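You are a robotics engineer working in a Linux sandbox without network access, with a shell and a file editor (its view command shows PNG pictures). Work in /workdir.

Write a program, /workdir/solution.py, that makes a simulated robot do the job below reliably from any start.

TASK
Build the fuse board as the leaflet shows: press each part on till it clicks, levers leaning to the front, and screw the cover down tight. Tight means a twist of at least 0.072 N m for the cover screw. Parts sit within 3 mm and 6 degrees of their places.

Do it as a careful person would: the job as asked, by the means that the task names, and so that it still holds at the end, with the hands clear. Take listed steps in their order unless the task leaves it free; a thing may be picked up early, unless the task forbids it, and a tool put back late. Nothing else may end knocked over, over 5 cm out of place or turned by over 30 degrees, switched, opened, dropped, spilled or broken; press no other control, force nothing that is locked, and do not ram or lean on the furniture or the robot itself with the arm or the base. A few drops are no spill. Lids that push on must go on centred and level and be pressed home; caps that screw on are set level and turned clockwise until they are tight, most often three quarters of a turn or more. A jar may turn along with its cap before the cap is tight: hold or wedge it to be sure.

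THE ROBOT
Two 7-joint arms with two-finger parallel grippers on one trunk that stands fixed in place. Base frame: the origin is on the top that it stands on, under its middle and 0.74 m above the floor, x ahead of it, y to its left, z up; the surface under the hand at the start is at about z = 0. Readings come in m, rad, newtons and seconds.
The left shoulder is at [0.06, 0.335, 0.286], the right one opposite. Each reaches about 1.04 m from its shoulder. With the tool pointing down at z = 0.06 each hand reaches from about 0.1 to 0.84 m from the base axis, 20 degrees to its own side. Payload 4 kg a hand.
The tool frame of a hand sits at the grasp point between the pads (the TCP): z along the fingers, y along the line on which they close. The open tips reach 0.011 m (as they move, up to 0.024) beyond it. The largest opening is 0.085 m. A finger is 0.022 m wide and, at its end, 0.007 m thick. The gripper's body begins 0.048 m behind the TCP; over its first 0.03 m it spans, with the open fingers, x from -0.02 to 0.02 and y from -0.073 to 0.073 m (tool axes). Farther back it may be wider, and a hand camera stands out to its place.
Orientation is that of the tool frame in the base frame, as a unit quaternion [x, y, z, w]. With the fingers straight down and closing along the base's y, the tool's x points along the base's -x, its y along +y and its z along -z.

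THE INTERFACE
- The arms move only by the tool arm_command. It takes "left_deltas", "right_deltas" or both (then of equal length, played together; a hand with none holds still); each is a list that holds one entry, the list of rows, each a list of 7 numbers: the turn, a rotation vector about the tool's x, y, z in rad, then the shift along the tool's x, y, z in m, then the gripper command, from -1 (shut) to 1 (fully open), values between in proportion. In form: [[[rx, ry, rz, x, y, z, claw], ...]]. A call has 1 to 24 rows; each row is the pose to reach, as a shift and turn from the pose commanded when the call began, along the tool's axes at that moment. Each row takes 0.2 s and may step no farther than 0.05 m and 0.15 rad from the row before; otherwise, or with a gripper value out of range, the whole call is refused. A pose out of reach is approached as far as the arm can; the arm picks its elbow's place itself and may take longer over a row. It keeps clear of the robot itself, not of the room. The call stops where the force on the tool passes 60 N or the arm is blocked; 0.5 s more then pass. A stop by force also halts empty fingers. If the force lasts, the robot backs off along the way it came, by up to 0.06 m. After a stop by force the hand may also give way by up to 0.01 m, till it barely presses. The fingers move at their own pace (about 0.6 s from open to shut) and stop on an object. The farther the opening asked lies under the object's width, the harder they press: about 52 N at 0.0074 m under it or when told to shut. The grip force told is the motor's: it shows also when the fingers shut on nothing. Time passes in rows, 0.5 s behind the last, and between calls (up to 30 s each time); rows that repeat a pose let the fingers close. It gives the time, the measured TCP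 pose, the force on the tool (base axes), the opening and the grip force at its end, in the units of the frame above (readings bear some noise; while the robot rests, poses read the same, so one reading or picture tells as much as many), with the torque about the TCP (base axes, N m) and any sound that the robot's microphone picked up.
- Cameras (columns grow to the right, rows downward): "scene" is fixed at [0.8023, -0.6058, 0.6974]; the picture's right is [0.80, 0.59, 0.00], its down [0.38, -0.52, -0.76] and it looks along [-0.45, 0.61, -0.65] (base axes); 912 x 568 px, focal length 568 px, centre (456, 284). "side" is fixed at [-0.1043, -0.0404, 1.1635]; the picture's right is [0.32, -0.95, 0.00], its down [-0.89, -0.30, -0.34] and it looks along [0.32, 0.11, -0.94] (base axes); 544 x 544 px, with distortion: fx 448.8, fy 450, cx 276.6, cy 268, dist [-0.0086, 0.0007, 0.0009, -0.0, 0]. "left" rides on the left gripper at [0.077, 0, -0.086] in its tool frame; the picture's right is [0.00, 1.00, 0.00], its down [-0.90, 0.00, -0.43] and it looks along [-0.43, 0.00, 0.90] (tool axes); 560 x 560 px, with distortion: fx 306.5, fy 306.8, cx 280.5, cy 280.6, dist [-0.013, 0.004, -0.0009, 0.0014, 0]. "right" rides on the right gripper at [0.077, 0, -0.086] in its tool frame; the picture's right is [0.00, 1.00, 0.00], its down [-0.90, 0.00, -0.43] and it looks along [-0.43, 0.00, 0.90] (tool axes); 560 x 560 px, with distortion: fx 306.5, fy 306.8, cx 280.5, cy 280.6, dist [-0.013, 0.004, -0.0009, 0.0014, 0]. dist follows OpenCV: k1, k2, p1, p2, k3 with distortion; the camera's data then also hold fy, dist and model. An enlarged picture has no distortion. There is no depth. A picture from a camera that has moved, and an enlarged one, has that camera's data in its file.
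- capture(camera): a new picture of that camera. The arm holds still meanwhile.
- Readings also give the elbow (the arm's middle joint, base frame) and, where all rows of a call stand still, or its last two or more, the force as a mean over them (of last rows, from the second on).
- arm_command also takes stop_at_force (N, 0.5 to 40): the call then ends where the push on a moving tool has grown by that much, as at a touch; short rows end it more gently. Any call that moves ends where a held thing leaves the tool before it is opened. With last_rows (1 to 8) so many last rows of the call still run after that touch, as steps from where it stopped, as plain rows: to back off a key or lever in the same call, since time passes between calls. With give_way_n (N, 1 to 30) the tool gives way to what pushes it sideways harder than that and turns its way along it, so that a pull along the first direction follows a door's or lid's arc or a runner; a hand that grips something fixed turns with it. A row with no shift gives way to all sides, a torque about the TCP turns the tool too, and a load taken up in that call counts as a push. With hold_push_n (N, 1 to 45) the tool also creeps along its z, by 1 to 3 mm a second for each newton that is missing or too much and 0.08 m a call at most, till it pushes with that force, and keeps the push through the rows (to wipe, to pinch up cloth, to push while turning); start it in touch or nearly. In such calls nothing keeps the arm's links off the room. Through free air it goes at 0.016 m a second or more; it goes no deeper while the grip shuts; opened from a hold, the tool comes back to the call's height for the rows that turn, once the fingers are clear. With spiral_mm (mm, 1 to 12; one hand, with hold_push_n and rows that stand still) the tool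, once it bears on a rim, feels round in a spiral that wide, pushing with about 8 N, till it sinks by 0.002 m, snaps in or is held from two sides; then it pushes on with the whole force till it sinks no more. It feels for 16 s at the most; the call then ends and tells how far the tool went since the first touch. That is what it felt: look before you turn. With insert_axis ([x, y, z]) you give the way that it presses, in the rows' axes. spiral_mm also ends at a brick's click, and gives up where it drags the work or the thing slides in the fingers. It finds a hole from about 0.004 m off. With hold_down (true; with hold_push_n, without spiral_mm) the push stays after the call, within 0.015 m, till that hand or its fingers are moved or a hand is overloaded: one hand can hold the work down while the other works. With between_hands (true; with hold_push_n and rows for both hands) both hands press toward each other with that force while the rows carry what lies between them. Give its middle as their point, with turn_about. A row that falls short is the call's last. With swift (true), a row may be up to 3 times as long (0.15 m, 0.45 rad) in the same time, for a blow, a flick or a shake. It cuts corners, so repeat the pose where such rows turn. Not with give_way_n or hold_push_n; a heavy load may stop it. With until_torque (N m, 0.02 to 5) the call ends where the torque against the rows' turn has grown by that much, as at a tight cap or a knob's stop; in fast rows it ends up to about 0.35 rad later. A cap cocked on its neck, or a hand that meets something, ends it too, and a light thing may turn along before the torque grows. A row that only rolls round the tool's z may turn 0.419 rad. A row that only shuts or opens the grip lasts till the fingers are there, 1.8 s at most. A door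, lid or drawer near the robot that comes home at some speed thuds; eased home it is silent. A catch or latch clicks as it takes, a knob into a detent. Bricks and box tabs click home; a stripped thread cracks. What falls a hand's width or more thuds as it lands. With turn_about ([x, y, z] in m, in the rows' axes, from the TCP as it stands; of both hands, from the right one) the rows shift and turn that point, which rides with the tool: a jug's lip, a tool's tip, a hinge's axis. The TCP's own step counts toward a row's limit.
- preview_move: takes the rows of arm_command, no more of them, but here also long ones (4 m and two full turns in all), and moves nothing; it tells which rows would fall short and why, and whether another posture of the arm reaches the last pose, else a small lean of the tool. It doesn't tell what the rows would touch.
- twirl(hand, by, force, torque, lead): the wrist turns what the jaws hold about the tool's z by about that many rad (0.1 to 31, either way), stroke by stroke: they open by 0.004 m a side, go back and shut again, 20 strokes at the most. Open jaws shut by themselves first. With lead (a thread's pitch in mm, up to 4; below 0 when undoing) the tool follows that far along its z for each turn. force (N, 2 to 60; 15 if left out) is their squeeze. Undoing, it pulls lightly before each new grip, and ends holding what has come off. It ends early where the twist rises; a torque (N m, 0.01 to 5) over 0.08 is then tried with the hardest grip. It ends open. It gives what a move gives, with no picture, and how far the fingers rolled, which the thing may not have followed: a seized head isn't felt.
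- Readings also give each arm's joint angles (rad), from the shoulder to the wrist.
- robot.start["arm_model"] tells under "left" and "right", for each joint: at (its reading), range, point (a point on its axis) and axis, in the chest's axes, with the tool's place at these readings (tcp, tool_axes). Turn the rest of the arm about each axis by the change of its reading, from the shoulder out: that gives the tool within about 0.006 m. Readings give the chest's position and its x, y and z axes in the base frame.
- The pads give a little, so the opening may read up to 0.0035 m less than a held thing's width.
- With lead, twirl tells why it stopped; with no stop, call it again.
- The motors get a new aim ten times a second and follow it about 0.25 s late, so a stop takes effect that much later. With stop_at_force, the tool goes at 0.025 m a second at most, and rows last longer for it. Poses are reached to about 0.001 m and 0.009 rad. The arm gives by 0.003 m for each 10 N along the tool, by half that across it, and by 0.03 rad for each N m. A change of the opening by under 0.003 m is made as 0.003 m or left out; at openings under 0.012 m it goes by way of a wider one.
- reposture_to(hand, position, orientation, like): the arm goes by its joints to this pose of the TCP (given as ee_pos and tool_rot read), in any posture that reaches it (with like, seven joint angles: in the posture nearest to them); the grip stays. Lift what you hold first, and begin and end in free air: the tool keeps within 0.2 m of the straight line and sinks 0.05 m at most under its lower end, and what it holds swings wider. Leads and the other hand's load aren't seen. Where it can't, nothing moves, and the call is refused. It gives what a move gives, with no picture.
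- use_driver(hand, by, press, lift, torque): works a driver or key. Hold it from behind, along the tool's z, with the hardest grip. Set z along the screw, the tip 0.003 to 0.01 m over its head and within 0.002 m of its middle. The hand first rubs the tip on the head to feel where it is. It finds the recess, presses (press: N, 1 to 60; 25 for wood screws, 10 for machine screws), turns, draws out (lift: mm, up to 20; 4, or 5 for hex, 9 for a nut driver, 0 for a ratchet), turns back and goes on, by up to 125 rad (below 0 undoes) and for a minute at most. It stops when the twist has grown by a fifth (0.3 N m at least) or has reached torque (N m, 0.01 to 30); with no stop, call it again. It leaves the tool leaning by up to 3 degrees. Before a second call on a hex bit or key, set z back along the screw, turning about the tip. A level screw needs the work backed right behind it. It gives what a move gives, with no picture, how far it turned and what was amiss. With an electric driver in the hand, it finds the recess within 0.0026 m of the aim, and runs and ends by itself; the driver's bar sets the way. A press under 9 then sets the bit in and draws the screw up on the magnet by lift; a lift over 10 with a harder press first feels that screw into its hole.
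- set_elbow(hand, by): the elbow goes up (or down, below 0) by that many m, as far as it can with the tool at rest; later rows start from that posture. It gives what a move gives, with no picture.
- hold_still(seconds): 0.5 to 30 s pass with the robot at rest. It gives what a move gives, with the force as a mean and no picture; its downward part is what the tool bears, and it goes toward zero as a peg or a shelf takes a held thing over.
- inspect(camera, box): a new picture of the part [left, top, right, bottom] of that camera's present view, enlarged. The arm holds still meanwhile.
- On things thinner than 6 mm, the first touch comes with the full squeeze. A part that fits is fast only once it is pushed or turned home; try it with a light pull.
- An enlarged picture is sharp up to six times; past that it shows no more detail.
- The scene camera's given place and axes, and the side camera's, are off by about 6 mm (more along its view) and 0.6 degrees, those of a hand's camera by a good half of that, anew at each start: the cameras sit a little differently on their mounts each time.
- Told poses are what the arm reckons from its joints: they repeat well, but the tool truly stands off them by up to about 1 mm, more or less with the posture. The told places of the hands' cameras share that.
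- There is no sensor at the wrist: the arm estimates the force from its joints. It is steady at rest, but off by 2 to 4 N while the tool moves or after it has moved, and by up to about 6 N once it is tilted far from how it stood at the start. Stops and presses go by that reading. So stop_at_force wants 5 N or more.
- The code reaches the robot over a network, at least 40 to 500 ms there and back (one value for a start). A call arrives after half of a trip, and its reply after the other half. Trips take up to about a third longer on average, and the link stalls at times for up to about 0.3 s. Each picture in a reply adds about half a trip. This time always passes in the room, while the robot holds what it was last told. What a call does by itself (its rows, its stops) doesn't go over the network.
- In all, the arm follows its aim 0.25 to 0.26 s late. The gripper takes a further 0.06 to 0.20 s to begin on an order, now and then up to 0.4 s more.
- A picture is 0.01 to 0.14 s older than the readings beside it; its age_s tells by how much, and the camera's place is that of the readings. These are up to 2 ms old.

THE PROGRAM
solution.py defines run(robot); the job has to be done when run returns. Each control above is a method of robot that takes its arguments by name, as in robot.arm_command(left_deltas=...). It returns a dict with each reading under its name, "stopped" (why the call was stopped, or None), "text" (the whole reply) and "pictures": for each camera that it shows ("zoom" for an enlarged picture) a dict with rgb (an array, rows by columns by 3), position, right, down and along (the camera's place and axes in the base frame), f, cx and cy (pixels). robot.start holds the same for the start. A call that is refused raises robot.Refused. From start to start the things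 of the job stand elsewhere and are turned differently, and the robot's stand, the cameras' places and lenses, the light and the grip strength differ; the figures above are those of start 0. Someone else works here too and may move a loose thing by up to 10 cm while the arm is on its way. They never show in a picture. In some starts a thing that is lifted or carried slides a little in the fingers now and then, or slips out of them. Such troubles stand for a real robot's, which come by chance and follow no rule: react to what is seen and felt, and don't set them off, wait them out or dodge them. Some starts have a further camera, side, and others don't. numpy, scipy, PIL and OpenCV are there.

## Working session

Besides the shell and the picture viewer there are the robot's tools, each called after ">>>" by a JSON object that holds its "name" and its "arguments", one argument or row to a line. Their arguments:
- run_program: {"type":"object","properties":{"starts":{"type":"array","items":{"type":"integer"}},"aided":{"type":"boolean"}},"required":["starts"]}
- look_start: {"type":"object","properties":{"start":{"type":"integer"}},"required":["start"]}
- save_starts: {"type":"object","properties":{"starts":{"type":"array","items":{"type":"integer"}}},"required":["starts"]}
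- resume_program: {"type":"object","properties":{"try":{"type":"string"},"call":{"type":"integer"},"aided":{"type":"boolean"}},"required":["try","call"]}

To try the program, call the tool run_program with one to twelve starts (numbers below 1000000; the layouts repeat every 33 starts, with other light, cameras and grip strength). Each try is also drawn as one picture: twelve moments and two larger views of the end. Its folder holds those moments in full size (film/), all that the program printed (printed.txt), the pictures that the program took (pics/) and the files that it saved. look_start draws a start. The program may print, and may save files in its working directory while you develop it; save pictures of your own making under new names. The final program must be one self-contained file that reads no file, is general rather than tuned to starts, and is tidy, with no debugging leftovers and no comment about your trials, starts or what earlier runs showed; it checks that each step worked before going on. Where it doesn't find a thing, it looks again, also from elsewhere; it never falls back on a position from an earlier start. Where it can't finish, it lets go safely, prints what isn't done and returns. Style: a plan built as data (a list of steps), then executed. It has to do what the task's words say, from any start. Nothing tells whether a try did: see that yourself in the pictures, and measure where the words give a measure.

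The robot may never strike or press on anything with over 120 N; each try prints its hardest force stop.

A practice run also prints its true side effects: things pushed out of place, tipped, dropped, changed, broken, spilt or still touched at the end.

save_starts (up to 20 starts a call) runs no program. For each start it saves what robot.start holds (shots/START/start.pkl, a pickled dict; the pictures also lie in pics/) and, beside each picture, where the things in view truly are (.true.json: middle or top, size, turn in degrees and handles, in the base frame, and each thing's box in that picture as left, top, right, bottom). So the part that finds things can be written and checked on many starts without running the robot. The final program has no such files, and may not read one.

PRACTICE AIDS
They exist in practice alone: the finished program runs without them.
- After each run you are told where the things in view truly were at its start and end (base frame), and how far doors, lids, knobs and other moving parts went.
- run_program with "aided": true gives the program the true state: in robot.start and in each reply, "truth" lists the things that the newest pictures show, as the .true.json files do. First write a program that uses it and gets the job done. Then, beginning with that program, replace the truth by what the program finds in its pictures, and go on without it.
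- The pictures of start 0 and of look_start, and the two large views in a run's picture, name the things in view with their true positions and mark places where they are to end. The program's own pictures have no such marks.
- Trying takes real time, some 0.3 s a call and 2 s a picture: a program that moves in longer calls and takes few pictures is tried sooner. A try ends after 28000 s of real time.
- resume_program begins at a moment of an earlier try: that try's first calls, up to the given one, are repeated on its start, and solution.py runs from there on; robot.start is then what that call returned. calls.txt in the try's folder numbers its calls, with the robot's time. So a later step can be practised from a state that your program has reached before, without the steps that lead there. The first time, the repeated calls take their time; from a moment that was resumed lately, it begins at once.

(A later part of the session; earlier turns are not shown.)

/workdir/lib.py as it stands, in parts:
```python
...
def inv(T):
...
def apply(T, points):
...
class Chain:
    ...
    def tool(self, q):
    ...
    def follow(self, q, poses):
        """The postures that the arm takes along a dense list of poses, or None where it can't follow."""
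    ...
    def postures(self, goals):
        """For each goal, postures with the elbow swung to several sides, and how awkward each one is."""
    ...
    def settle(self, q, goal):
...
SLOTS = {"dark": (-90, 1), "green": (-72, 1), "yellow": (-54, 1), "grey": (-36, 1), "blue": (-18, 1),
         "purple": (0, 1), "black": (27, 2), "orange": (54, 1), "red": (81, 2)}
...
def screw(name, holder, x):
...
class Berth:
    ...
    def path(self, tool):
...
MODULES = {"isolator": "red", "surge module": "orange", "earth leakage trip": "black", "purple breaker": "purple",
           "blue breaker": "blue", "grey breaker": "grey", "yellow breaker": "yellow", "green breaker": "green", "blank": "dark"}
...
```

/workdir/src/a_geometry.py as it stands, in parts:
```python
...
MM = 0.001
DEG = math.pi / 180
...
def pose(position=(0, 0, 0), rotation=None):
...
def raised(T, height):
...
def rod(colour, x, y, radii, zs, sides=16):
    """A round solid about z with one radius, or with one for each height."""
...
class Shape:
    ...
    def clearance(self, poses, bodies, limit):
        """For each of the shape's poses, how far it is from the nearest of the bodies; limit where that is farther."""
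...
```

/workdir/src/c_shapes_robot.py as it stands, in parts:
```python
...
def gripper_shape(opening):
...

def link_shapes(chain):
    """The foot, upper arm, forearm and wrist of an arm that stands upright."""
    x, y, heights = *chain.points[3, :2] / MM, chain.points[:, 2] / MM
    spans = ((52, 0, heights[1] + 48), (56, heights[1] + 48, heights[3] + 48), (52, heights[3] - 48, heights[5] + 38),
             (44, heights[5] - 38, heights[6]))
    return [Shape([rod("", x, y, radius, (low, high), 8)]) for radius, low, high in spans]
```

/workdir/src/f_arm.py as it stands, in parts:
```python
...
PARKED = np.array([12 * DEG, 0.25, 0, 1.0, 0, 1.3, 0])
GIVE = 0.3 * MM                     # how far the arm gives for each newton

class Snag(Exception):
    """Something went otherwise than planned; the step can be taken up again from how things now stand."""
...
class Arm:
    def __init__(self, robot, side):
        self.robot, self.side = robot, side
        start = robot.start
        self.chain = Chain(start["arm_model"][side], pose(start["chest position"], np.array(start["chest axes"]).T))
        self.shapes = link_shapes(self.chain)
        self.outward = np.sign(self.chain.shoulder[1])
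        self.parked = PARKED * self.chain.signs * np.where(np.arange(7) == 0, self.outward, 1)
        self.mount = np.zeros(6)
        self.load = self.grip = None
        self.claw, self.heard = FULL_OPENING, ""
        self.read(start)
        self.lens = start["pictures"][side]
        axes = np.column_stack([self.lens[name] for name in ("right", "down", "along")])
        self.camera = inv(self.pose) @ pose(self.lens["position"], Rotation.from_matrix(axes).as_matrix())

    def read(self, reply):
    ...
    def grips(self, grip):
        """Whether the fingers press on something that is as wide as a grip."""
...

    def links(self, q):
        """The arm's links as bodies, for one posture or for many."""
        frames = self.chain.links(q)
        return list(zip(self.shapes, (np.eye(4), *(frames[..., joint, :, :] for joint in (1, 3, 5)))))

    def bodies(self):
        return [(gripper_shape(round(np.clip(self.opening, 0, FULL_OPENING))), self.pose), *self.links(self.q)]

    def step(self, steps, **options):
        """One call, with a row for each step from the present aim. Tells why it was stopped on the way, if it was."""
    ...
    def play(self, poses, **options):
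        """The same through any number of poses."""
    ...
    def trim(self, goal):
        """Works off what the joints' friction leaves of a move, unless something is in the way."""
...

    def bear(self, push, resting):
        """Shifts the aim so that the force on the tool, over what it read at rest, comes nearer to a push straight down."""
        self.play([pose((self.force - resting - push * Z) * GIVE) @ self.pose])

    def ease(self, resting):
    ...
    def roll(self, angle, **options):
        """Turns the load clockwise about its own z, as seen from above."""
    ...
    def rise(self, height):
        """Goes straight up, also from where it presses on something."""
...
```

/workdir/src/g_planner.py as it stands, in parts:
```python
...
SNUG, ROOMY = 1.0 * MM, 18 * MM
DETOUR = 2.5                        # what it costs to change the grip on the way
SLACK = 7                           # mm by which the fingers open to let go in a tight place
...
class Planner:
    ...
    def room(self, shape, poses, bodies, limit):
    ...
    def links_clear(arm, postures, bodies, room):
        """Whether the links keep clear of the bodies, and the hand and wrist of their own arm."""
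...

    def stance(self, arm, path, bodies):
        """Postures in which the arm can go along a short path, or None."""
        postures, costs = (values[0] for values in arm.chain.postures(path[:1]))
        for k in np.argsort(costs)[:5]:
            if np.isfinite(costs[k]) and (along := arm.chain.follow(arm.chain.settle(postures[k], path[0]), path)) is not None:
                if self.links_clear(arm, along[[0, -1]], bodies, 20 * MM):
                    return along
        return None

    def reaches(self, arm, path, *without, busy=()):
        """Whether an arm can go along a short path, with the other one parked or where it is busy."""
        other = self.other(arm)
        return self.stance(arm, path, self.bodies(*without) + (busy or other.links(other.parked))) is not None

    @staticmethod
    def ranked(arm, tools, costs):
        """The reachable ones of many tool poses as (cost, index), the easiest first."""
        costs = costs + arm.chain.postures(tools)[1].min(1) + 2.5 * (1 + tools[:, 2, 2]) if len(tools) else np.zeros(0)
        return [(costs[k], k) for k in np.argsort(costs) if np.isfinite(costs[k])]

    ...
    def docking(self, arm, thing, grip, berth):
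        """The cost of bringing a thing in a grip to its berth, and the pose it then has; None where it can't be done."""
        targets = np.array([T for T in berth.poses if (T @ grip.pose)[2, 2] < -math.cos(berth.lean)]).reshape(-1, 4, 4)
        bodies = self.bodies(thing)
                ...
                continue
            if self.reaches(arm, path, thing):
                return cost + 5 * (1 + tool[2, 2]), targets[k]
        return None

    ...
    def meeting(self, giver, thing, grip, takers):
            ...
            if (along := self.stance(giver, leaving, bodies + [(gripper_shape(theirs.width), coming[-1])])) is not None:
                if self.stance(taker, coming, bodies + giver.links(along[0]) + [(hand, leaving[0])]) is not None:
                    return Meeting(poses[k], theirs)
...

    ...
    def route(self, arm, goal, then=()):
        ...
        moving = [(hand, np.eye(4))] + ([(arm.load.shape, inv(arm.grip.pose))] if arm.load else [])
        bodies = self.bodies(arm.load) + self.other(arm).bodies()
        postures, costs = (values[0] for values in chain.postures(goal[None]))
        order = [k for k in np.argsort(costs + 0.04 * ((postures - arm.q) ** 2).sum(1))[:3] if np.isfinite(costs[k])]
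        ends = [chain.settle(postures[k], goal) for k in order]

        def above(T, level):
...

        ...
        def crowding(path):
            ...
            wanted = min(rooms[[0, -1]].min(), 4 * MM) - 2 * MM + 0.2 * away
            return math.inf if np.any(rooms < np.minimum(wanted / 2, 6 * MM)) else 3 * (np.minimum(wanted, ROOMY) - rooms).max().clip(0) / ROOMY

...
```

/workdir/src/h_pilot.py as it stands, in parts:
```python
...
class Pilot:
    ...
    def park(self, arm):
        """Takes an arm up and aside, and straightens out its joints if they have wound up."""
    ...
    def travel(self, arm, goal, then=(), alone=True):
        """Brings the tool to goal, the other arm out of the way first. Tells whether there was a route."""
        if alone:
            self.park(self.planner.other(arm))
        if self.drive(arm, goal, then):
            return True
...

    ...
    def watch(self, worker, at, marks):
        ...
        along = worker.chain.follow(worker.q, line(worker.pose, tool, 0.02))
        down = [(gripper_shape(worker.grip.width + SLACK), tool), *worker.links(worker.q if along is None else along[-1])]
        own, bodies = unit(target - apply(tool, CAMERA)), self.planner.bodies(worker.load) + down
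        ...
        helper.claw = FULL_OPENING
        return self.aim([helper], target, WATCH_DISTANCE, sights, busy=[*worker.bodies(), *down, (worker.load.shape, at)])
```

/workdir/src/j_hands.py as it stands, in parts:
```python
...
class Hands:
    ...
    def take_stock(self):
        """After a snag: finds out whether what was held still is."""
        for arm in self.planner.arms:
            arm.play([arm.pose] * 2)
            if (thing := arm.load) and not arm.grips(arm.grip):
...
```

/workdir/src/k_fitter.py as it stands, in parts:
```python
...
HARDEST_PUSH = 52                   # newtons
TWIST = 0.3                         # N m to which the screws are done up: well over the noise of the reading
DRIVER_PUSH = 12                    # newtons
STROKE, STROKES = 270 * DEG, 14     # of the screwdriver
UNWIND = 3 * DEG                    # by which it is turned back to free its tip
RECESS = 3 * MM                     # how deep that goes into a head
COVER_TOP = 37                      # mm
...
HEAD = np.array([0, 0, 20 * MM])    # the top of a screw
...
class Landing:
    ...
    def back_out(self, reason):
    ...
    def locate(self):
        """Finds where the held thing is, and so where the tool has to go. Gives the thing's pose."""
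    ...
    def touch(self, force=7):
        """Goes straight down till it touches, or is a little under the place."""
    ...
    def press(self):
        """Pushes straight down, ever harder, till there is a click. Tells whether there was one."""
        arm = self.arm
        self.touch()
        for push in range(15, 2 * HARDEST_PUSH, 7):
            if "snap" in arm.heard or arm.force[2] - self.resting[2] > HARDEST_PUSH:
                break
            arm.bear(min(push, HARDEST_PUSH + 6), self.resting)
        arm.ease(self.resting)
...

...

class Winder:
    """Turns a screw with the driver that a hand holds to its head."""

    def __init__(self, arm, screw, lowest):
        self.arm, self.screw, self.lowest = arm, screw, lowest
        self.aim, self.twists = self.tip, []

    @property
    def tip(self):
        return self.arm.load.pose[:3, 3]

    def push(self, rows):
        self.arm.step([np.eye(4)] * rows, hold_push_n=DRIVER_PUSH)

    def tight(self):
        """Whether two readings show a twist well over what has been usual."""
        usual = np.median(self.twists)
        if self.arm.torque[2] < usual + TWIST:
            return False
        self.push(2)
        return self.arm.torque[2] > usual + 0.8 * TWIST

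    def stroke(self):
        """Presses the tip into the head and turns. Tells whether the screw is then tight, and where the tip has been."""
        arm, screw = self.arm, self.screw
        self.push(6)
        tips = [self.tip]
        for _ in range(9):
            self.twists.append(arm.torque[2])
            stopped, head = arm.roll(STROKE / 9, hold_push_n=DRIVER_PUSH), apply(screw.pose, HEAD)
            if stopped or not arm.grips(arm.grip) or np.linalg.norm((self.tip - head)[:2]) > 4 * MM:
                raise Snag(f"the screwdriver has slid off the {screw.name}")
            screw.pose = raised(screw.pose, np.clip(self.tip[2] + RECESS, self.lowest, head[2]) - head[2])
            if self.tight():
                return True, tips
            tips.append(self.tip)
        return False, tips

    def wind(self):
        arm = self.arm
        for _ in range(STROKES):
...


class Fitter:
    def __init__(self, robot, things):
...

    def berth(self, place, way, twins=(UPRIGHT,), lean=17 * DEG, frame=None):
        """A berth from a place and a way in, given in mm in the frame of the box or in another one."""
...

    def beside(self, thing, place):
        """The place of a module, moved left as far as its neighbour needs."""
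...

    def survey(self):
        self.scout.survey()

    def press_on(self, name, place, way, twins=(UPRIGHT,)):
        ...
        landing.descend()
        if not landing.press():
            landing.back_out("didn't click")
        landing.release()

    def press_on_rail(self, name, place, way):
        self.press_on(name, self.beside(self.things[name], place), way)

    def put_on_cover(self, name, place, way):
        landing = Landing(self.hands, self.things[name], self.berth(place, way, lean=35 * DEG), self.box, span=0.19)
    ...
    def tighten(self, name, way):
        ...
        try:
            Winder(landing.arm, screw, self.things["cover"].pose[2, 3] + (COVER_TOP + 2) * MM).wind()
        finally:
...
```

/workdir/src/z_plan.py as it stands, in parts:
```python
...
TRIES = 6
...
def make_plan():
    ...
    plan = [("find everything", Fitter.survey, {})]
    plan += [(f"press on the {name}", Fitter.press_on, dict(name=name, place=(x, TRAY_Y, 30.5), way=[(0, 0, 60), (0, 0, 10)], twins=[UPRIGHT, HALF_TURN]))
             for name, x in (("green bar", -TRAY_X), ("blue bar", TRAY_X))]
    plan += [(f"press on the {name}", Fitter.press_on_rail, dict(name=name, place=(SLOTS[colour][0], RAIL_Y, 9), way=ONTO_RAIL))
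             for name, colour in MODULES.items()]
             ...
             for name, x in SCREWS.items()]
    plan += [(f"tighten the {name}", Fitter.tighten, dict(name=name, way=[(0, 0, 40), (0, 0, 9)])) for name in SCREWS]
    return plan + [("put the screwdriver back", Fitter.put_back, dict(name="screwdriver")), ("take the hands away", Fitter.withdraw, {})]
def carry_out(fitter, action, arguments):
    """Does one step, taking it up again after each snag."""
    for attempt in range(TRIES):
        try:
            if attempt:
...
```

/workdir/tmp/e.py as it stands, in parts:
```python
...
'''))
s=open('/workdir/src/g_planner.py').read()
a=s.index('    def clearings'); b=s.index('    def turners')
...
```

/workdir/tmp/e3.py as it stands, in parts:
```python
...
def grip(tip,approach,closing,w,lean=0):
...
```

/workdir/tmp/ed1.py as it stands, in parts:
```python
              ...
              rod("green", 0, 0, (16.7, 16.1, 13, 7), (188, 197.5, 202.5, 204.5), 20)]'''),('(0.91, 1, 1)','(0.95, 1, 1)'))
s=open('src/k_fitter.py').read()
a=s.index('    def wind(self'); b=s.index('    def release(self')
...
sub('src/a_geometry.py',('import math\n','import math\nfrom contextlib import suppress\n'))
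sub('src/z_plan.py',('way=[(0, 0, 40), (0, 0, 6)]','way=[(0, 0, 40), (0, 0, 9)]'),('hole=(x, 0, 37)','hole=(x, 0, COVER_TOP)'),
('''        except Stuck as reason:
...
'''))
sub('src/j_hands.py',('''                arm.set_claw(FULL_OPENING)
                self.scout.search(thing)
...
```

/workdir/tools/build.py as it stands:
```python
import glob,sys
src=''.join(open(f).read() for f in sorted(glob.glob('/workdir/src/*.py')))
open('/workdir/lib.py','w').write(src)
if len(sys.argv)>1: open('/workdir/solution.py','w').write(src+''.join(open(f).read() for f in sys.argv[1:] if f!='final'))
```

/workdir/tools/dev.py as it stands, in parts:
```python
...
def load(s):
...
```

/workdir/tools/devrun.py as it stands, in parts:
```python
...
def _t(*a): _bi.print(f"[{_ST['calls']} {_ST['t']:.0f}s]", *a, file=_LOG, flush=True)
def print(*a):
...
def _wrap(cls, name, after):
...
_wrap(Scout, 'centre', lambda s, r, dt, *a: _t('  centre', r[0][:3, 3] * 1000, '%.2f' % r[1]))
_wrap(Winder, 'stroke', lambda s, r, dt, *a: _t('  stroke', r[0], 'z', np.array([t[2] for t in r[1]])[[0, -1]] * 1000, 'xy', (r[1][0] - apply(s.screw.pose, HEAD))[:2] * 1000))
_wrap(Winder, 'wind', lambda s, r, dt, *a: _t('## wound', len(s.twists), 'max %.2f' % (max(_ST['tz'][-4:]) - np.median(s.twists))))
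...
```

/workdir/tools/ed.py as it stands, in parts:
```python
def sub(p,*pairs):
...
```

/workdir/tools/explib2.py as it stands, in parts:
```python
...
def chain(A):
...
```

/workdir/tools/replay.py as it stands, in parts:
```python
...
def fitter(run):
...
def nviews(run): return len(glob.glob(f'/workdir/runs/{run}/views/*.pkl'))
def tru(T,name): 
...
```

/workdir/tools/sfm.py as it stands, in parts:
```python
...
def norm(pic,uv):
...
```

```bash
cd /workdir; grep -h "##   " runs/0[2-4]*/trace.txt | sed -e 's/.*##   //' | sort | uniq -c | sort -rn | head -50
```

```text
     19 the earth leakage trip is not as it was
     18  clicked True
      7 the left arm fell short
      5 the green bar doesn't get into a good grip
      5 no route for the right arm
      4 the blue breaker met something 75 mm above its place
      3 the surge module met something 77 mm above its place
      3  clicked False
      2 the surge module met something 76 mm above its place
      2 the surge module met something 16 mm above its place
      2 the surge module is not as it was
      2 the screwdriver has slid off the left screw
      2 the left arm was stopped: it fell short
      2 the blue breaker met something 76 mm above its place
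      2 arm_command was refused: row 1 steps farther than a row can; nothing moved
      1 the surge module met something 75 mm above its place
      1 the surge module met something 17 mm above its place
      1 the right arm was stopped: stopped in row 5 (right hand): the held thing left the tool; the commanded pose is now the measured one
      1 the right arm was stopped: stopped in row 4 (right hand): the held thing left the tool; the commanded pose is now the measured one
      1 the right arm was stopped: it fell short
      1 the right arm fell short
      1 the left screw is not as it was
      1 the left screw doesn't go into its hole
      1 the isolator met something 7 mm above its place
      1 the isolator is not as it was
      1 the earth leakage trip can't be made out in the hand
      1 the cover can't be made out in the hand
      1 the blue bar doesn't get into a good grip
      1  misfit [3.4 0.4 0.5] [-0.7 -1.6  0.2] 0.74
      1  misfit [1.5 0.2 1.4] [-0.3  0.4  0.2] 0.87
      1  misfit [1.4 0.3 1.9] [-0.5  0.4  0. ] 0.76
      1  misfit [0.2 0.1 0.5] [ 0.4 -0.1  0.3] 0.87
      1  misfit [0.1 0.7 0.5] [ 0.1 -1.4  0. ] 0.86
      1  misfit [0.  0.2 0.5] [ 0.3  0.  -0.1] 0.83
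      1  misfit [-2.2  0.9 -0.2] [ 0.  -0.5 -0. ] 0.55
      1  misfit [-1.7  0.1  0.1] [-0.4  0.1  0.3] 0.64
      1  misfit [-1.2  0.9 -0.1] [ 0.3  0.3 -0.1] 0.7
      1  misfit [-1.2  0.1  0.4] [-0.2 -0.2  0.1] 0.86
      1  misfit [-1.   0.5  0.4] [-0.  -0.5  0. ] 0.77
      1  misfit [-1.   0.3 -0.1] [ 0.3 -0.6  0. ] 0.68
      1  misfit [-0.5  0.7  0.3] [0.1 0.7 0.3] 0.74
      1  misfit [-0.5  0.   1.1] [ 0.1 -0.2  0.3] 0.86
      1  misfit [-0.3 -0.3  1.6] [-0.2 -0.2 -0.1] 0.8
      1  misfit [-0.2  0.4  0.6] [ 0.1 -0.8  0.3] 0.77
      1  misfit [-0.2  0.2  0.6] [ 0.3 -1.2  0.5] 0.73
      1  misfit [-0.1  0.3  0.3] [-0.1 -0.2  0.2] 0.88
      1  misfit [-0.   0.4  0.6] [ 0.7 -0.1 -0.1] 0.83
      1  misfit [ 0.6 -0.   1. ] [ 0.4 -0.4 -0.2] 0.89
      1  misfit [ 0.5 -0.   0.4] [ 0.3 -0.2  0.1] 0.85
```

```bash
cd /workdir && cat > tmp/c4.py <<'E'
import sys; sys.path.insert(0,'/workdir/tools')
from replay import *
for run in sys.argv[1:]:
    last={}; print(run)
    for n in range(0,nviews(run)):
        D=pickle.load(open(f'/workdir/runs/{run}/views/{n:03d}.pkl','rb')); B=D['state']['things']['box'][0]
        if B is None: continue
        row=[]
        for name,c in MODULES.items():
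            p=tru(D['truth'],name)
            if p is None or D['state']['things'][name][1]: continue
            row.append(round(apply(inv(B),p)[0]*1000-SLOTS[c][0],1))
        if row!=last: print(n,row)
        last=row
    print({k:v for k,v in D['truth'].items() if 'isolator' in k or 'box' in k or 'board' in k})
E
python tmp/c4.py 042_start16 042_start0 042_start2
```

```text
042_start16
7 []
47 [np.float64(-2.3)]
54 [np.float64(-1.3)]
58 [np.float64(-0.3), np.float64(-0.3)]
67 [np.float64(-0.3), np.float64(-0.3), np.float64(-1.3)]
78 [np.float64(-0.3), np.float64(-0.3), np.float64(-0.3), np.float64(-0.3)]
89 [np.float64(-0.3), np.float64(-0.3), np.float64(-0.3), np.float64(-0.3), np.float64(-0.3)]
98 [np.float64(-0.3), np.float64(-0.3), np.float64(-0.3), np.float64(-0.3), np.float64(-0.3), np.float64(-0.3)]
107 [np.float64(-0.3), np.float64(-0.3), np.float64(-0.3), np.float64(-0.3), np.float64(-0.3), np.float64(-0.3), np.float64(-0.3)]
116 [np.float64(-0.3), np.float64(-0.3), np.float64(-0.3), np.float64(-0.3), np.float64(-0.3), np.float64(-0.3), np.float64(-0.3), np.float64(-0.3)]
125 [np.float64(-0.3), np.float64(-0.3), np.float64(-0.3), np.float64(-0.3), np.float64(-0.3), np.float64(-0.3), np.float64(-0.3), np.float64(-0.3), np.float64(-0.3)]
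{'fuse board cover': {'name': 'fuse board cover', 'centre': [0.585, -0.015, 0.065], 'size': [0.289, 0.199, 0.05], 'yaw': -180.0, 'tilt': 0, 'foot_top_z': [0.04, 0.09]}, 'main isolator': {'name': 'main isolator', 'centre': [0.504, -0.006, 0.05], 'size': [0.036, 0.082, 0.082], 'yaw': -180.0, 'tilt': 0, 'foot_top_z': [0.009, 0.091]}}
042_start0
7 []
49 [np.float64(-1.7)]
66 [np.float64(-0.7)]
68 [np.float64(-0.7), np.float64(-0.7)]
78 [np.float64(-0.7), np.float64(0.3)]
82 [np.float64(-0.7), np.float64(0.3), np.float64(-1.7)]
91 [np.float64(-0.7), np.float64(0.3), np.float64(0.3), np.float64(-0.7)]
100 [np.float64(-0.7), np.float64(0.3), np.float64(0.3), np.float64(0.3), np.float64(0.3)]
111 [np.float64(-0.7), np.float64(0.3), np.float64(0.3), np.float64(0.3), np.float64(0.3), np.float64(0.3)]
122 [np.float64(-0.7), np.float64(0.3), np.float64(0.3), np.float64(0.3), np.float64(0.3), np.float64(0.3), np.float64(0.3)]
133 [np.float64(-0.7), np.float64(0.3), np.float64(0.3), np.float64(0.3), np.float64(0.3), np.float64(0.3), np.float64(0.3), np.float64(-0.7)]
140 [np.float64(-0.7), np.float64(0.3), np.float64(0.3), np.float64(0.3), np.float64(0.3), np.float64(0.3), np.float64(0.3), np.float64(0.3)]
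142 [np.float64(-0.7), np.float64(0.3), np.float64(0.3), np.float64(0.3), np.float64(0.3), np.float64(0.3), np.float64(0.3), np.float64(0.3), np.float64(0.3)]
{'fuse board cover': {'name': 'fuse board cover', 'centre': [0.316, 0.185, 0.065], 'size': [0.289, 0.199, 0.05], 'yaw': -90.0, 'tilt': 0, 'foot_top_z': [0.04, 0.09]}, 'main isolator': {'name': 'main isolator', 'centre': [0.305, 0.105, 0.05], 'size': [0.036, 0.082, 0.082], 'yaw': -90.0, 'tilt': 0, 'foot_top_z': [0.009, 0.091]}}
042_start2
7 []
53 [np.float64(0.3)]
64 [np.float64(0.3), np.float64(0.3)]
77 [np.float64(0.3), np.float64(0.3), np.float64(-0.7)]
86 [np.float64(0.3), np.float64(0.3), np.float64(-0.7), np.float64(0.3)]
94 [np.float64(0.3), np.float64(0.3), np.float64(-0.7), np.float64(0.3), np.float64(0.3)]
101 [np.float64(0.3), np.float64(0.3), np.float64(-0.7), np.float64(0.3), np.float64(0.3), np.float64(0.3)]
117 [np.float64(0.3), np.float64(0.3), np.float64(-0.7), np.float64(0.3), np.float64(0.3), np.float64(0.3), np.float64(0.3)]
126 [np.float64(0.3), np.float64(0.3), np.float64(-0.7), np.float64(0.3), np.float64(0.3), np.float64(0.3), np.float64(0.3), np.float64(0.3)]
134 [np.float64(0.3), np.float64(0.3), np.float64(-0.7), np.float64(0.3), np.float64(0.3), np.float64(0.3), np.float64(0.3), np.float64(0.3), np.float64(0.3)]
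{'fuse board cover': {'name': 'fuse board cover', 'centre': [0.315, -0.016, 0.065], 'size': [0.289, 0.199, 0.05], 'yaw': -90.0, 'tilt': 0, 'foot_top_z': [0.04, 0.09]}, 'main isolator': {'name': 'main isolator', 'centre': [0.305, -0.096, 0.05], 'size': [0.036, 0.082, 0.082], 'yaw': -90.0, 'tilt': 0, 'foot_top_z': [0.009, 0.091]}}
```

```bash
cd /workdir
cat > tmp/p1.py <<'E'
import sys; sys.path.insert(0,'/workdir/tools')
from ed import sub
sub('src/c_shapes_robot.py',
('def link_shapes(chain):','def link_shapes(chain, padding):'),
('rod("", x, y, radius, (low, high), 8)','rod("", x, y, radius + padding, (low, high), 8)'))
sub('src/f_arm.py',
("GIVE = 0.3 * MM ","PADDING = 12                        # mm round an arm's links, out of which the robot keeps its other arm\nGIVE = 0.3 * MM "),
("        self.shapes = link_shapes(self.chain)\n","        self.shapes = {padding: link_shapes(self.chain, padding) for padding in (0, PADDING)}\n"),
("        self.load = self.grip = None\n","        self.load = self.grip = None\n        self.errand, self.shunned = None, []    # where it was last sent, and such places where things then went wrong\n"),
("    def links(self, q):","    def links(self, q, padding=0):"),
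("zip(self.shapes, (np.eye","zip(self.shapes[padding], (np.eye"),
("    def bodies(self):","    def bodies(self, padding=0):"),
("self.pose), *self.links(self.q)]","self.pose), *self.links(self.q, padding)]"),
('''    def bear(self, push, resting):
        """Shifts the aim so that the force on the tool, over what it read at rest, comes nearer to a push straight down."""
        self.play([pose((self.force - resting - push * Z) * GIVE) @ self.pose])
''','''    def bear(self, push, resting, place=None):
        """Shifts the aim so that the force on the tool, over what it read at rest, comes nearer to a push straight down on a place."""
        stray = 0 if place is None else (self.pose[:3, 3] - place) * (1, 1, 0)
        self.play([pose((self.force - resting - push * Z) * GIVE - 0.7 * stray) @ self.pose])
'''))
sub('src/g_planner.py',
("DETOUR = 2.5 ","SETBACK = 1.0                       # what it costs to go again where things went wrong\nDETOUR = 2.5 "),
('''    def reaches(self, arm, path, *without, busy=()):
        """Whether an arm can go along a short path, with the other one parked or where it is busy."""
        other = self.other(arm)
        return self.stance(arm, path, self.bodies(*without) + (busy or other.links(other.parked))) is not None
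''','''    def reaches(self, arm, path, *without, busy=(), leeway=0.0):
        """Whether an arm can go along a short path, with the other one parked or where it is busy."""
        other = self.other(arm)
        busy = busy or other.links(other.parked, PADDING)
        return gripper_shape(60).clearance(path[[0, -1]], busy, ROOMY).min() > 10 * MM \\
            and self.stance(arm, path, self.bodies(*without) + busy, leeway) is not None
'''),
('''    def stance(self, arm, path, bodies):
        """Postures in which the arm can go along a short path, or None."""''','''    def stance(self, arm, path, bodies, leeway=0.0):
        """Postures in which the arm can go along a short path, its joints leeway from their ends; or None."""'''),
("                if self.links_clear(arm, along[[0, -1]], bodies, 20 * MM):","                if arm.chain.room(along).min() > leeway and self.links_clear(arm, along[[0, -1]], bodies, 20 * MM):"),
('''        costs = costs + arm.chain.postures(tools)[1].min(1) + 2.5 * (1 + tools[:, 2, 2]) if len(tools) else np.zeros(0)
''','''        if not len(tools):
            return []
        costs = costs + arm.chain.postures(tools)[1].min(1) + 2.5 * (1 + tools[:, 2, 2])
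        for errors in (np.abs(tools - T) for T in arm.shunned):
            costs += SETBACK * ((errors[:, :2, 3].max(1) < 0.03) & (errors[:, :3, :3].max((1, 2)) < 0.3))
'''),
("            if self.reaches(arm, path, thing):\n                return cost + 5","            if self.reaches(arm, path, thing, leeway=0.3 if berth.roll else 0.0):\n                return cost + 5"),
("bodies + giver.links(along[0]) +","bodies + giver.links(along[0], PADDING) +"),
("self.other(arm).bodies()\n","self.other(arm).bodies(PADDING)\n"),
('''        order = [k for k in np.argsort(costs + 0.04 * ((postures - arm.q) ** 2).sum(1))[:3] if np.isfinite(costs[k])]
        ends = [chain.settle(postures[k], goal) for k in order]
''','''        ends = (chain.settle(postures[k], goal) for k in np.argsort(costs + 0.04 * ((postures - arm.q) ** 2).sum(1)) if np.isfinite(costs[k]))
        ends = list(itertools.islice((end for end in ends if chain.follow(end, np.array([goal, *then])) is not None), 3))
'''),
("np.any(rooms < np.minimum(wanted / 2, 6 * MM))","np.any(rooms < np.minimum(wanted, wanted / 2).clip(max=6 * MM))"))
sub('src/h_pilot.py',
('''        if alone:
            self.park(self.planner.other(arm))
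''','''        arm.errand = goal
        if alone:
            self.park(self.planner.other(arm))
'''),
("*worker.links(worker.q if along is None else along[-1])]","*worker.links(worker.q if along is None else along[-1], PADDING)]"),
("busy=[*worker.bodies(), *down","busy=[*worker.bodies(PADDING), *down"))
sub('src/j_hands.py',
('''        """After a snag: finds out whether what was held still is."""
        for arm in self.planner.arms:
''','''        """After a snag: notes where it came, and finds out whether what was held still is."""
        for arm in self.planner.arms:
            if arm.errand is not None:
                arm.shunned.append(arm.errand)
        for arm in self.planner.arms:
'''))
sub('src/z_plan.py',
('''    for attempt in range(TRIES):
''','''    for arm in fitter.arms:
        arm.errand, arm.shunned = None, []
    for attempt in range(TRIES):
'''),
('''Fitter.press_on_rail, dict''','''Fitter.press_on, dict'''),
("dict(name=name, way=[(0, 0, 40), (0, 0, 9)])","dict(name=name, way=[(0, 0, 28), (0, 0, 9)])"))
s=open('src/k_fitter.py').read()
a=s.index('class Winder'); b=s.index('class Fitter')
s=s[:a]+'''class Winder:
    """Turns a screw with the driver that a hand holds to its head."""

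    def __init__(self, arm, screw, top):
        self.arm, self.screw, self.top = arm, screw, top
        self.start, self.twists, self.seats = arm.load.pose, [], []

    @property
    def tip(self):
        return self.arm.load.pose[:3, 3]

    @property
    def head(self):
        return apply(self.screw.pose, HEAD)

    def push(self, rows):
        self.arm.step([np.eye(4)] * rows, hold_push_n=DRIVER_PUSH)

    def tight(self):
        """Whether two readings show a twist well over what has been usual."""
        usual = np.median(self.twists)
        if self.arm.torque[2] < usual + TWIST:
            return False
        self.push(2)
        return self.arm.torque[2] > usual + 0.8 * TWIST

    def stroke(self):
        """Presses the tip into the head and turns. Tells how far, and whether the screw is then tight."""
        arm, track = self.arm, []
        self.push(7)
        for angle in np.arange(9) * STROKE / 9:
            track.append((angle, self.tip))
            self.twists.append(arm.torque[2])
            if arm.roll(STROKE / 9, hold_push_n=DRIVER_PUSH) or not arm.grips(arm.grip) or np.linalg.norm((self.tip - self.head)[:2]) > 4 * MM:
                raise Snag(f"the screwdriver has slid off the {self.screw.name}")
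            self.screw.pose = raised(self.screw.pose, np.clip(self.tip[2] + RECESS, self.top + 2 * MM, self.head[2]) - self.head[2])
            if tight := self.tight():
                break
        deepest = min(tip[2] for _, tip in self.seats + track)
        self.seats += [(turned, tip) for turned, tip in track if tip[2] < deepest + 1.2 * MM]
        return angle + STROKE / 9, tight

    def recess(self):
        """Where the tip has to be as a stroke begins. Held a little off its axis, it seems to go round a small circle in the recess."""
        terms = np.array([(1, np.exp(-1j * angle)) for angle, _ in self.seats] + [(0, 0.7)])
        place = np.linalg.lstsq(terms, np.array([complex(*tip[:2]) for _, tip in self.seats] + [0]), rcond=None)[0].sum()
        return np.array([place.real, place.imag, self.head[2] - RECESS])

    def swing_back(self, angle):
        """Draws the tip out, turns back, and holds it over the recess again."""
        arm, place = self.arm, self.recess() + 2 * RECESS * self.start[:3, 2]
        arm.step([pose(height * MM * self.start[:3, 2] @ arm.pose[:3, :3]) for height in (6, 12)])
        if self.tip[2] < place[2] - MM:
            arm.rise(place[2] - self.tip[2])
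        for _ in range(2):
            arm.roll(-angle / 2)
        arm.play([pose(place, self.start[:3, :3]) @ arm.grip.pose])
        for _ in range(3):
            if np.linalg.norm((place - self.tip)[:2]) > 0.35 * MM:
                arm.play([pose(place - self.tip) @ arm.pose])

    def wind(self):
        """Turns till the screw is tight. While its head stands high, it has to be so at two strokes."""
        was_tight = False
        for _ in range(STROKES):
            angle, tight = self.stroke()
            self.arm.roll(-UNWIND)
            if tight and (was_tight or self.head[2] < self.top + 6.5 * MM):
                return
            self.swing_back(angle - UNWIND)
            was_tight = tight
        raise Snag(f"the {self.screw.name} doesn't get tight")


'''+s[b:]
a=s.index('    def beside('); b=s.index('    def survey(')
s=s[:a]+s[b:]
open('src/k_fitter.py','w').write(s)
sub('src/k_fitter.py',
('''    def press_on_rail(self, name, place, way):
        self.press_on(name, self.beside(self.things[name], place), way)

''',''),
('self.things["cover"].pose[2, 3] + (COVER_TOP + 2) * MM).wind()','self.things["cover"].pose[2, 3] + COVER_TOP * MM).wind()'),
('''        self.touch()
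        for push in range(15, 2 * HARDEST_PUSH, 7):''','''        self.touch()
        arm.trim(raised(self.tool, self.height))
        for push in range(15, 2 * HARDEST_PUSH, 7):'''),
("arm.bear(min(push, HARDEST_PUSH + 6), self.resting)","arm.bear(min(push, HARDEST_PUSH + 6), self.resting, self.tool[:3, 3])"),
('''        if not landing.press():
            landing.back_out("didn't click")
''','''        if not landing.press():
            landing.locate()
            if not landing.press():
                landing.back_out("didn't click")
'''))
sub('tools/devrun.py',
("""_t('  stroke', r[0], 'z', np.array([t[2] for t in r[1]])[[0, -1]] * 1000, 'xy', (r[1][0] - apply(s.screw.pose, HEAD))[:2] * 1000))""",
"""_t('  stroke %.0f' % (r[0] / DEG), r[1], 'seats', len(s.seats), 'tip', (s.tip - s.head) * 1000, 'head', round((s.head[2] - s.top) * 1000, 1), 'recess', (s.recess() - s.head)[:2] * 1000))
_wrap(Winder, 'push', lambda s, r, dt, n: n > 2 and _t('  landed', (s.tip - s.head) * 1000))"""))
E
python tmp/p1.py && grep -n "def pose\|def line\|def raised\|def gap" -A7 src/a_geometry.py | head -60
```

```text
25:def pose(position=(0, 0, 0), rotation=None):
26-    T = np.eye(4)
27-    T[:3, 3] = position
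28-    if rotation is not None:
29-        T[:3, :3] = rotation
30-    return T
31-
32-
--
58:def gap(A, B):
59-    """The distance and the angle between two poses."""
60-    D = inv(A) @ B
61-    return np.linalg.norm(D[:3, 3]), np.linalg.norm(rotvec(D))
62-
63-
64-def between(A, B, share):
65-    return pose(A[:3, 3] + share * (B[:3, 3] - A[:3, 3]), (A @ turn(share * rotvec(inv(A) @ B)))[:3, :3])
--
68:def line(A, B, step, twist=0.1):
69-    """Evenly spaced poses from A to B, without A."""
70-    count = max(1, math.ceil(max(np.divide(gap(A, B), (step, twist))) - 1e-6))
71-    return np.array([between(A, B, (i + 1) / count) for i in range(count)])
72-
73-
74:def raised(T, height):
75-    return shift(z=height) @ T
76-
77-
78-def yaw_of(T):
79-    return math.atan2(T[1, 0], T[0, 0])
80-
81-
```

```bash
cd /workdir && python tools/build.py tools/devrun.py && cat tmp/plantest.py; cat tmp/pall.sh; cat tools/dev.py; ls tmp/*.py | tr '\n' ' '
```

```text
import sys;sys.path[:0]=['/workdir/tools','/workdir/tmp']
from dev import *
GT=pickle.load(open('tmp/GT.pkl','rb'))
class Fake:
    class Refused(Exception):pass
    def __init__(s,n): s.start=pickle.load(open(f'/workdir/shots/{n}/start.pkl','rb'))
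def world(s,seed=0):
    rb=Fake(s);arms=[Arm(rb,'left'),Arm(rb,'right')];G=GT[s];rng=np.random.default_rng(seed)
    T={n:module(n,c) for n,c in NAMES.items()}
    T.update({'green terminal bar':bar('gb','green'),'blue terminal bar':bar('bb','blue'),'busbar':busbar(),'fuse board cover':cover(),'green screwdriver':driver(),
      'leaflet':Thing('leaflet',leaflet_shape(),[UPRIGHT],bulk=leaflet_bulk()),'holder':Thing('holder',holder_shape(),[UPRIGHT]),'box':Thing('box',box_shape(),[UPRIGHT])})
    for n,t in T.items(): t.pose=G[n]
    P=Planner(arms,T['box'],list(T.values()),[(m,np.eye(4)) for m in mast_shapes()])
    for n in NAMES:
        t=T[n]
        if t.pose[2,2]<.5:
            for _ in range(100):
                t.pose=shift(*truth(s)[n]['centre'][:2])@turn(Z*rng.uniform(0,7))@t.rests[1+rng.integers(2)]
                if t.shape.clearance(t.pose[None],P.bodies(t),.02)[0]>.008: break
    B=T['box'].pose
    pts=np.vstack([apply(t.pose,t.shape.vertices) for t in T.values()]+[np.zeros((1,3))]);P.bench=ConvexHull(pts[:,:2]).equations
    loc=apply(inv(B),pts)*1000
    P.fixtures+=[(Shape([block('',(-1500,1500),(loc[:,1].max()+38,loc[:,1].max()+70),(0,410)),block('',(loc[:,0].min()-170,loc[:,0].min()-400),(-1500,1500),(0,1500))]),B)]
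    for a in arms: a.q=a.parked.copy();a.pose=a.chain.tool(a.q)
    return arms,T,P
def move(P,arm,goal,then):
    t=time.time();path=P.route(arm,goal,then)
    if path is None: print('  NOROUTE',end='');arm.q=P.stance(arm,np.array([goal,*then]),[])[0];arm.pose=goal;return
    pp=np.concatenate([line(a,b,.03) for a,b in itertools.pairwise([arm.pose,*path])])
    F=arm.chain.follow(arm.q,pp)
    if F is None: print(' NOFOLLOW',end='');F=[P.stance(arm,np.array([goal,*then]),[])[0]]
    arm.q=F[-1];arm.pose=goal
    if arm.load: arm.hold(arm.load,arm.grip)
    print(f' [{len(path)}r s{arm.chain.strain(arm.q):.1f} {time.time()-t:.1f}s]',end='')
def use(P,arm):
    o=P.other(arm)
    if not o.load and gap(o.pose,o.chain.tool(o.parked))[0]>.01: print(' park',end='');move(P,o,o.chain.tool(o.parked),())
def why(P,t):
    print()
    for g in t.grips:
        tool=t.pose@g.pose
        if tool[2,2]<-.3 and abs(tool[2,1])<.15 and g.cost<4:
            w=gripper_shape(g.ready);path=descent(tool)
            if gripper_shape(g.width).lowest(tool)<.001: continue
            c={o.name:round(w.clearance(path,[(o.bulk or o.shape,o.pose)],.003).min()*1e3) for o in P.things};c['fix']=round(w.clearance(path,P.fixtures,.003).min()*1e3)
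            if os.environ.get('WHY'):print('     ',desc(g),np.round(tool[:3,2],2),{k:v for k,v in c.items() if v<3},[P.reaches(a,path,t) for a in P.arms])
def desc(g):
    z=g.pose[:3,2];return f'w{g.width} c{g.cost:.1f}'
if __name__=='__main__':
  for s in map(int,sys.argv[1:]):
    arms,T,P=world(s);B=T['box'].pose;R=B[:3,:3];t00=time.time()
    steps=[('green terminal bar',(-58,66,30.5)),('blue terminal bar',(58,66,30.5))]+[(n,(SLOTS[c][0],-10,9)) for n,c in list(NAMES.items())[::-1]]+[('busbar',(-27,-52.15,51.5)),('fuse board cover',(0,0,40))]
    print('START',s)
    for n,p in steps:
        t=T[n];t0=time.time();seat=B@pose(np.array(p)*MM)
        way=np.array([(-2,0,92),(-2,0,27),(0,0,24)] if n in NAMES else [(0,0,70),(0,0,10)])*MM@R.T
        berth=Berth([seat]+([seat@HALF_TURN] if 'terminal' in n else []),way,35*DEG)
        fin=P.finishers(t,berth);print(f' {n[:8]} fin{len(fin)} {time.time()-t0:.1f}s',end='')
        for k in range(6):
            arm=next((a for a in arms if a.load),None)
            if not arm:
                h=next(P.first_holds(t,fin),None)
                if not h: print(' NOHOLD',end='');print(getattr(P.blocker(t),'name',None),end='');break
                arm,g=h;print(f' pick {arm.side[0]} {desc(g)}',end='');use(P,arm);arm.claw=arm.opening=g.ready;path=descent(t.pose@g.pose);move(P,arm,path[0],path);arm.claw=0;arm.opening=g.width;arm.hold(t,g)
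            elif d:=P.docking(arm,t,arm.grip,berth):
                use(P,arm);path=through([pose(o)@d[1]@arm.grip.pose for o in (*way,np.zeros(3))]);move(P,arm,path[0],path);arm.hold(None,None);break
            elif m:=P.meeting(arm,t,arm.grip,fin):
                o=P.other(arm);print(' MEET',np.round(m.pose[:3,3],2),end='');use(P,arm);lv=advance(m.pose@arm.grip.pose)[::-1];move(P,arm,lv[0],lv);o.claw=o.opening=m.grip.ready
                cm=advance(m.pose@m.grip.pose);move(P,o,cm[0],cm);o.q=o.chain.follow(o.q,cm)[-1];o.pose=cm[-1];arm.claw=arm.opening=arm.grip.ready;arm.q=arm.chain.follow(arm.q,lv)[-1];arm.pose=lv[-1];arm.hold(None,None);o.claw=0;o.opening=m.grip.width;o.hold(t,m.grip)
            elif (sp:=P.stopover(arm,t,arm.grip,fin)) is not None or (sp:=P.stopover(arm,t,arm.grip,P.turners(t,fin))) is not None:
                print(' STOP',np.round(sp[:2,3],2),end='');path=descent(sp@arm.grip.pose);move(P,arm,path[0],path);arm.hold(None,None);t.pose=sp
            else: print(' DEADEND',end='');arm.hold(None,None);break
        t.pose=seat;print(f' ={time.time()-t0:.1f}s')
    print(' total %.0f'%(time.time()-t00))
(python tmp/plantest.py 0 1 2 4 6 10 13 > tmp/o1 2>&1 & python tmp/plantest.py 14 16 17 19 22 27 30 31 > tmp/o2 2>&1; wait); cat tmp/o1 tmp/o2 | sed 's/ park \[[^]]*\]//g; s/ \[[0-9]*r s[01]\.[0-9] [01]\.[0-9]s\]//g; s/ fin[0-9]* [0-9.]*s//' | grep -v "^ [a-z ]* pick . w[0-9]* c0.[0-9]\( MEET \[[^]]*\]\)\? =" | grep -v total
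import sys,os,pickle,json,glob,time
sys.path[:0]=['/workdir','/workdir/tools']
os.environ['OMP_NUM_THREADS']=os.environ['OPENBLAS_NUM_THREADS']='1'
os.system('python /workdir/tools/build.py')
from lib import *
from mont import mont
np.set_printoptions(precision=2,suppress=True,linewidth=180)
RUNS={int(d.split('start')[1]):d for d in glob.glob('/workdir/runs/01[78]_start*')}
def load(s):
    L=pickle.load(open(RUNS[s]+'/log.pkl','rb'));return L[0]['start'],{l['tag']:l for l in L[1:]}
def truth(s):
    th={}
    ts=[t for f in glob.glob(f'/workdir/shots/{s}/pics/*.true.json') for t in json.load(open(f))['things']]
    if s in RUNS: ts+=[t for l in load(s)[1].values() for t in l['truth']]
    for t in ts:
        n=t['name']
        if n=='leaflet' and t['centre'][0]>0.8: continue
        if n=='cover screw': th.setdefault(n,{})[tuple(t['centre'])]=t
        else: th[n]=t
    return th
def draw(v,bodies,scale=1,crop=None,bodies2=()):
    im=cv2.resize(v.picture['rgb'][:,:,::-1].copy(),None,fx=scale,fy=scale,interpolation=cv2.INTER_CUBIC)
    for bs,col in ((bodies,(255,0,255)),(bodies2,(255,255,0))):
      for S,T in bs:
        P=S.outline(apply(inv(T),v.pose[:3,3]),max(0.0005,v.grain(apply(T,S.middle))*3/scale))[0]
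        if not len(P): continue
        for u,w in (v.project(apply(T,P))+0.5)*scale-0.5:
            if abs(u)<5000 and abs(w)<5000: cv2.circle(im,(int(u*16),int(w*16)),8,col,-1,cv2.LINE_AA,4)
    if crop is not None:
        P,h=crop;u,w=((v.project(np.asarray(P))+0.5)*scale).astype(int);im=cv2.copyMakeBorder(im,h,h,h,h,0)
        u=int(np.clip(u,0,560*scale));w=int(np.clip(w,0,560*scale));im=im[w:w+2*h,u:u+2*h].copy()
    return im
def xyz(T): return np.r_[T[:3,3]*1000,yaw_of(T)/DEG]
def truebox(s):
    c=np.mean(list(truth(s)['cover screw']),0);return shift(c[0],c[1])@turn(Z*(-90*DEG if s not in(16,22) else math.pi))@shift(.235,.09)
FING=Shape([block('',both(16),(k*42,k*75),(-90,12)) for k in(-1,1)]+[block('',both(37),both(37),(-100,-48))])
def views(s,tags=None):
    box,M=pickle.load(open('/workdir/tmp/CAL.pkl','rb'))[s];st,L=load(s)
    return box,{t:View(l['pic'],M[l['side']].copy(),[(FING,pose(l['p'],l['R']))]) for t,l in L.items() if tags is None or t in tags}
NAMES={'blank module':'dark','green breaker':'green','yellow breaker':'yellow','grey breaker':'grey','blue breaker':'blue','purple breaker':'purple','earth leakage trip':'black','surge module':'orange','main isolator':'red'}
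tmp/a1.py tmp/a2.py tmp/a3.py tmp/a4.py tmp/a5.py tmp/a6.py tmp/a7.py tmp/b1.py tmp/b2.py tmp/b3.py tmp/b4.py tmp/b5.py tmp/b6.py tmp/b7.py tmp/c.py tmp/c1.py tmp/c2.py tmp/c3.py tmp/c4.py tmp/d1.py tmp/d2.py tmp/d3.py tmp/d4.py tmp/d5.py tmp/det.py tmp/e.py tmp/e1.py tmp/e2.py tmp/e3.py tmp/e4.py tmp/e5.py tmp/ed1.py tmp/gt.py tmp/k1.py tmp/k2.py tmp/lay.py tmp/mbox.py tmp/mbox2.py tmp/mcov.py tmp/mmod.py tmp/p1.py tmp/plantest.py tmp/pt2.py tmp/t.py tmp/v.py tmp/x1.py tmp/x2.py tmp/x7.py tmp/x8.py tmp/x9.py 
```

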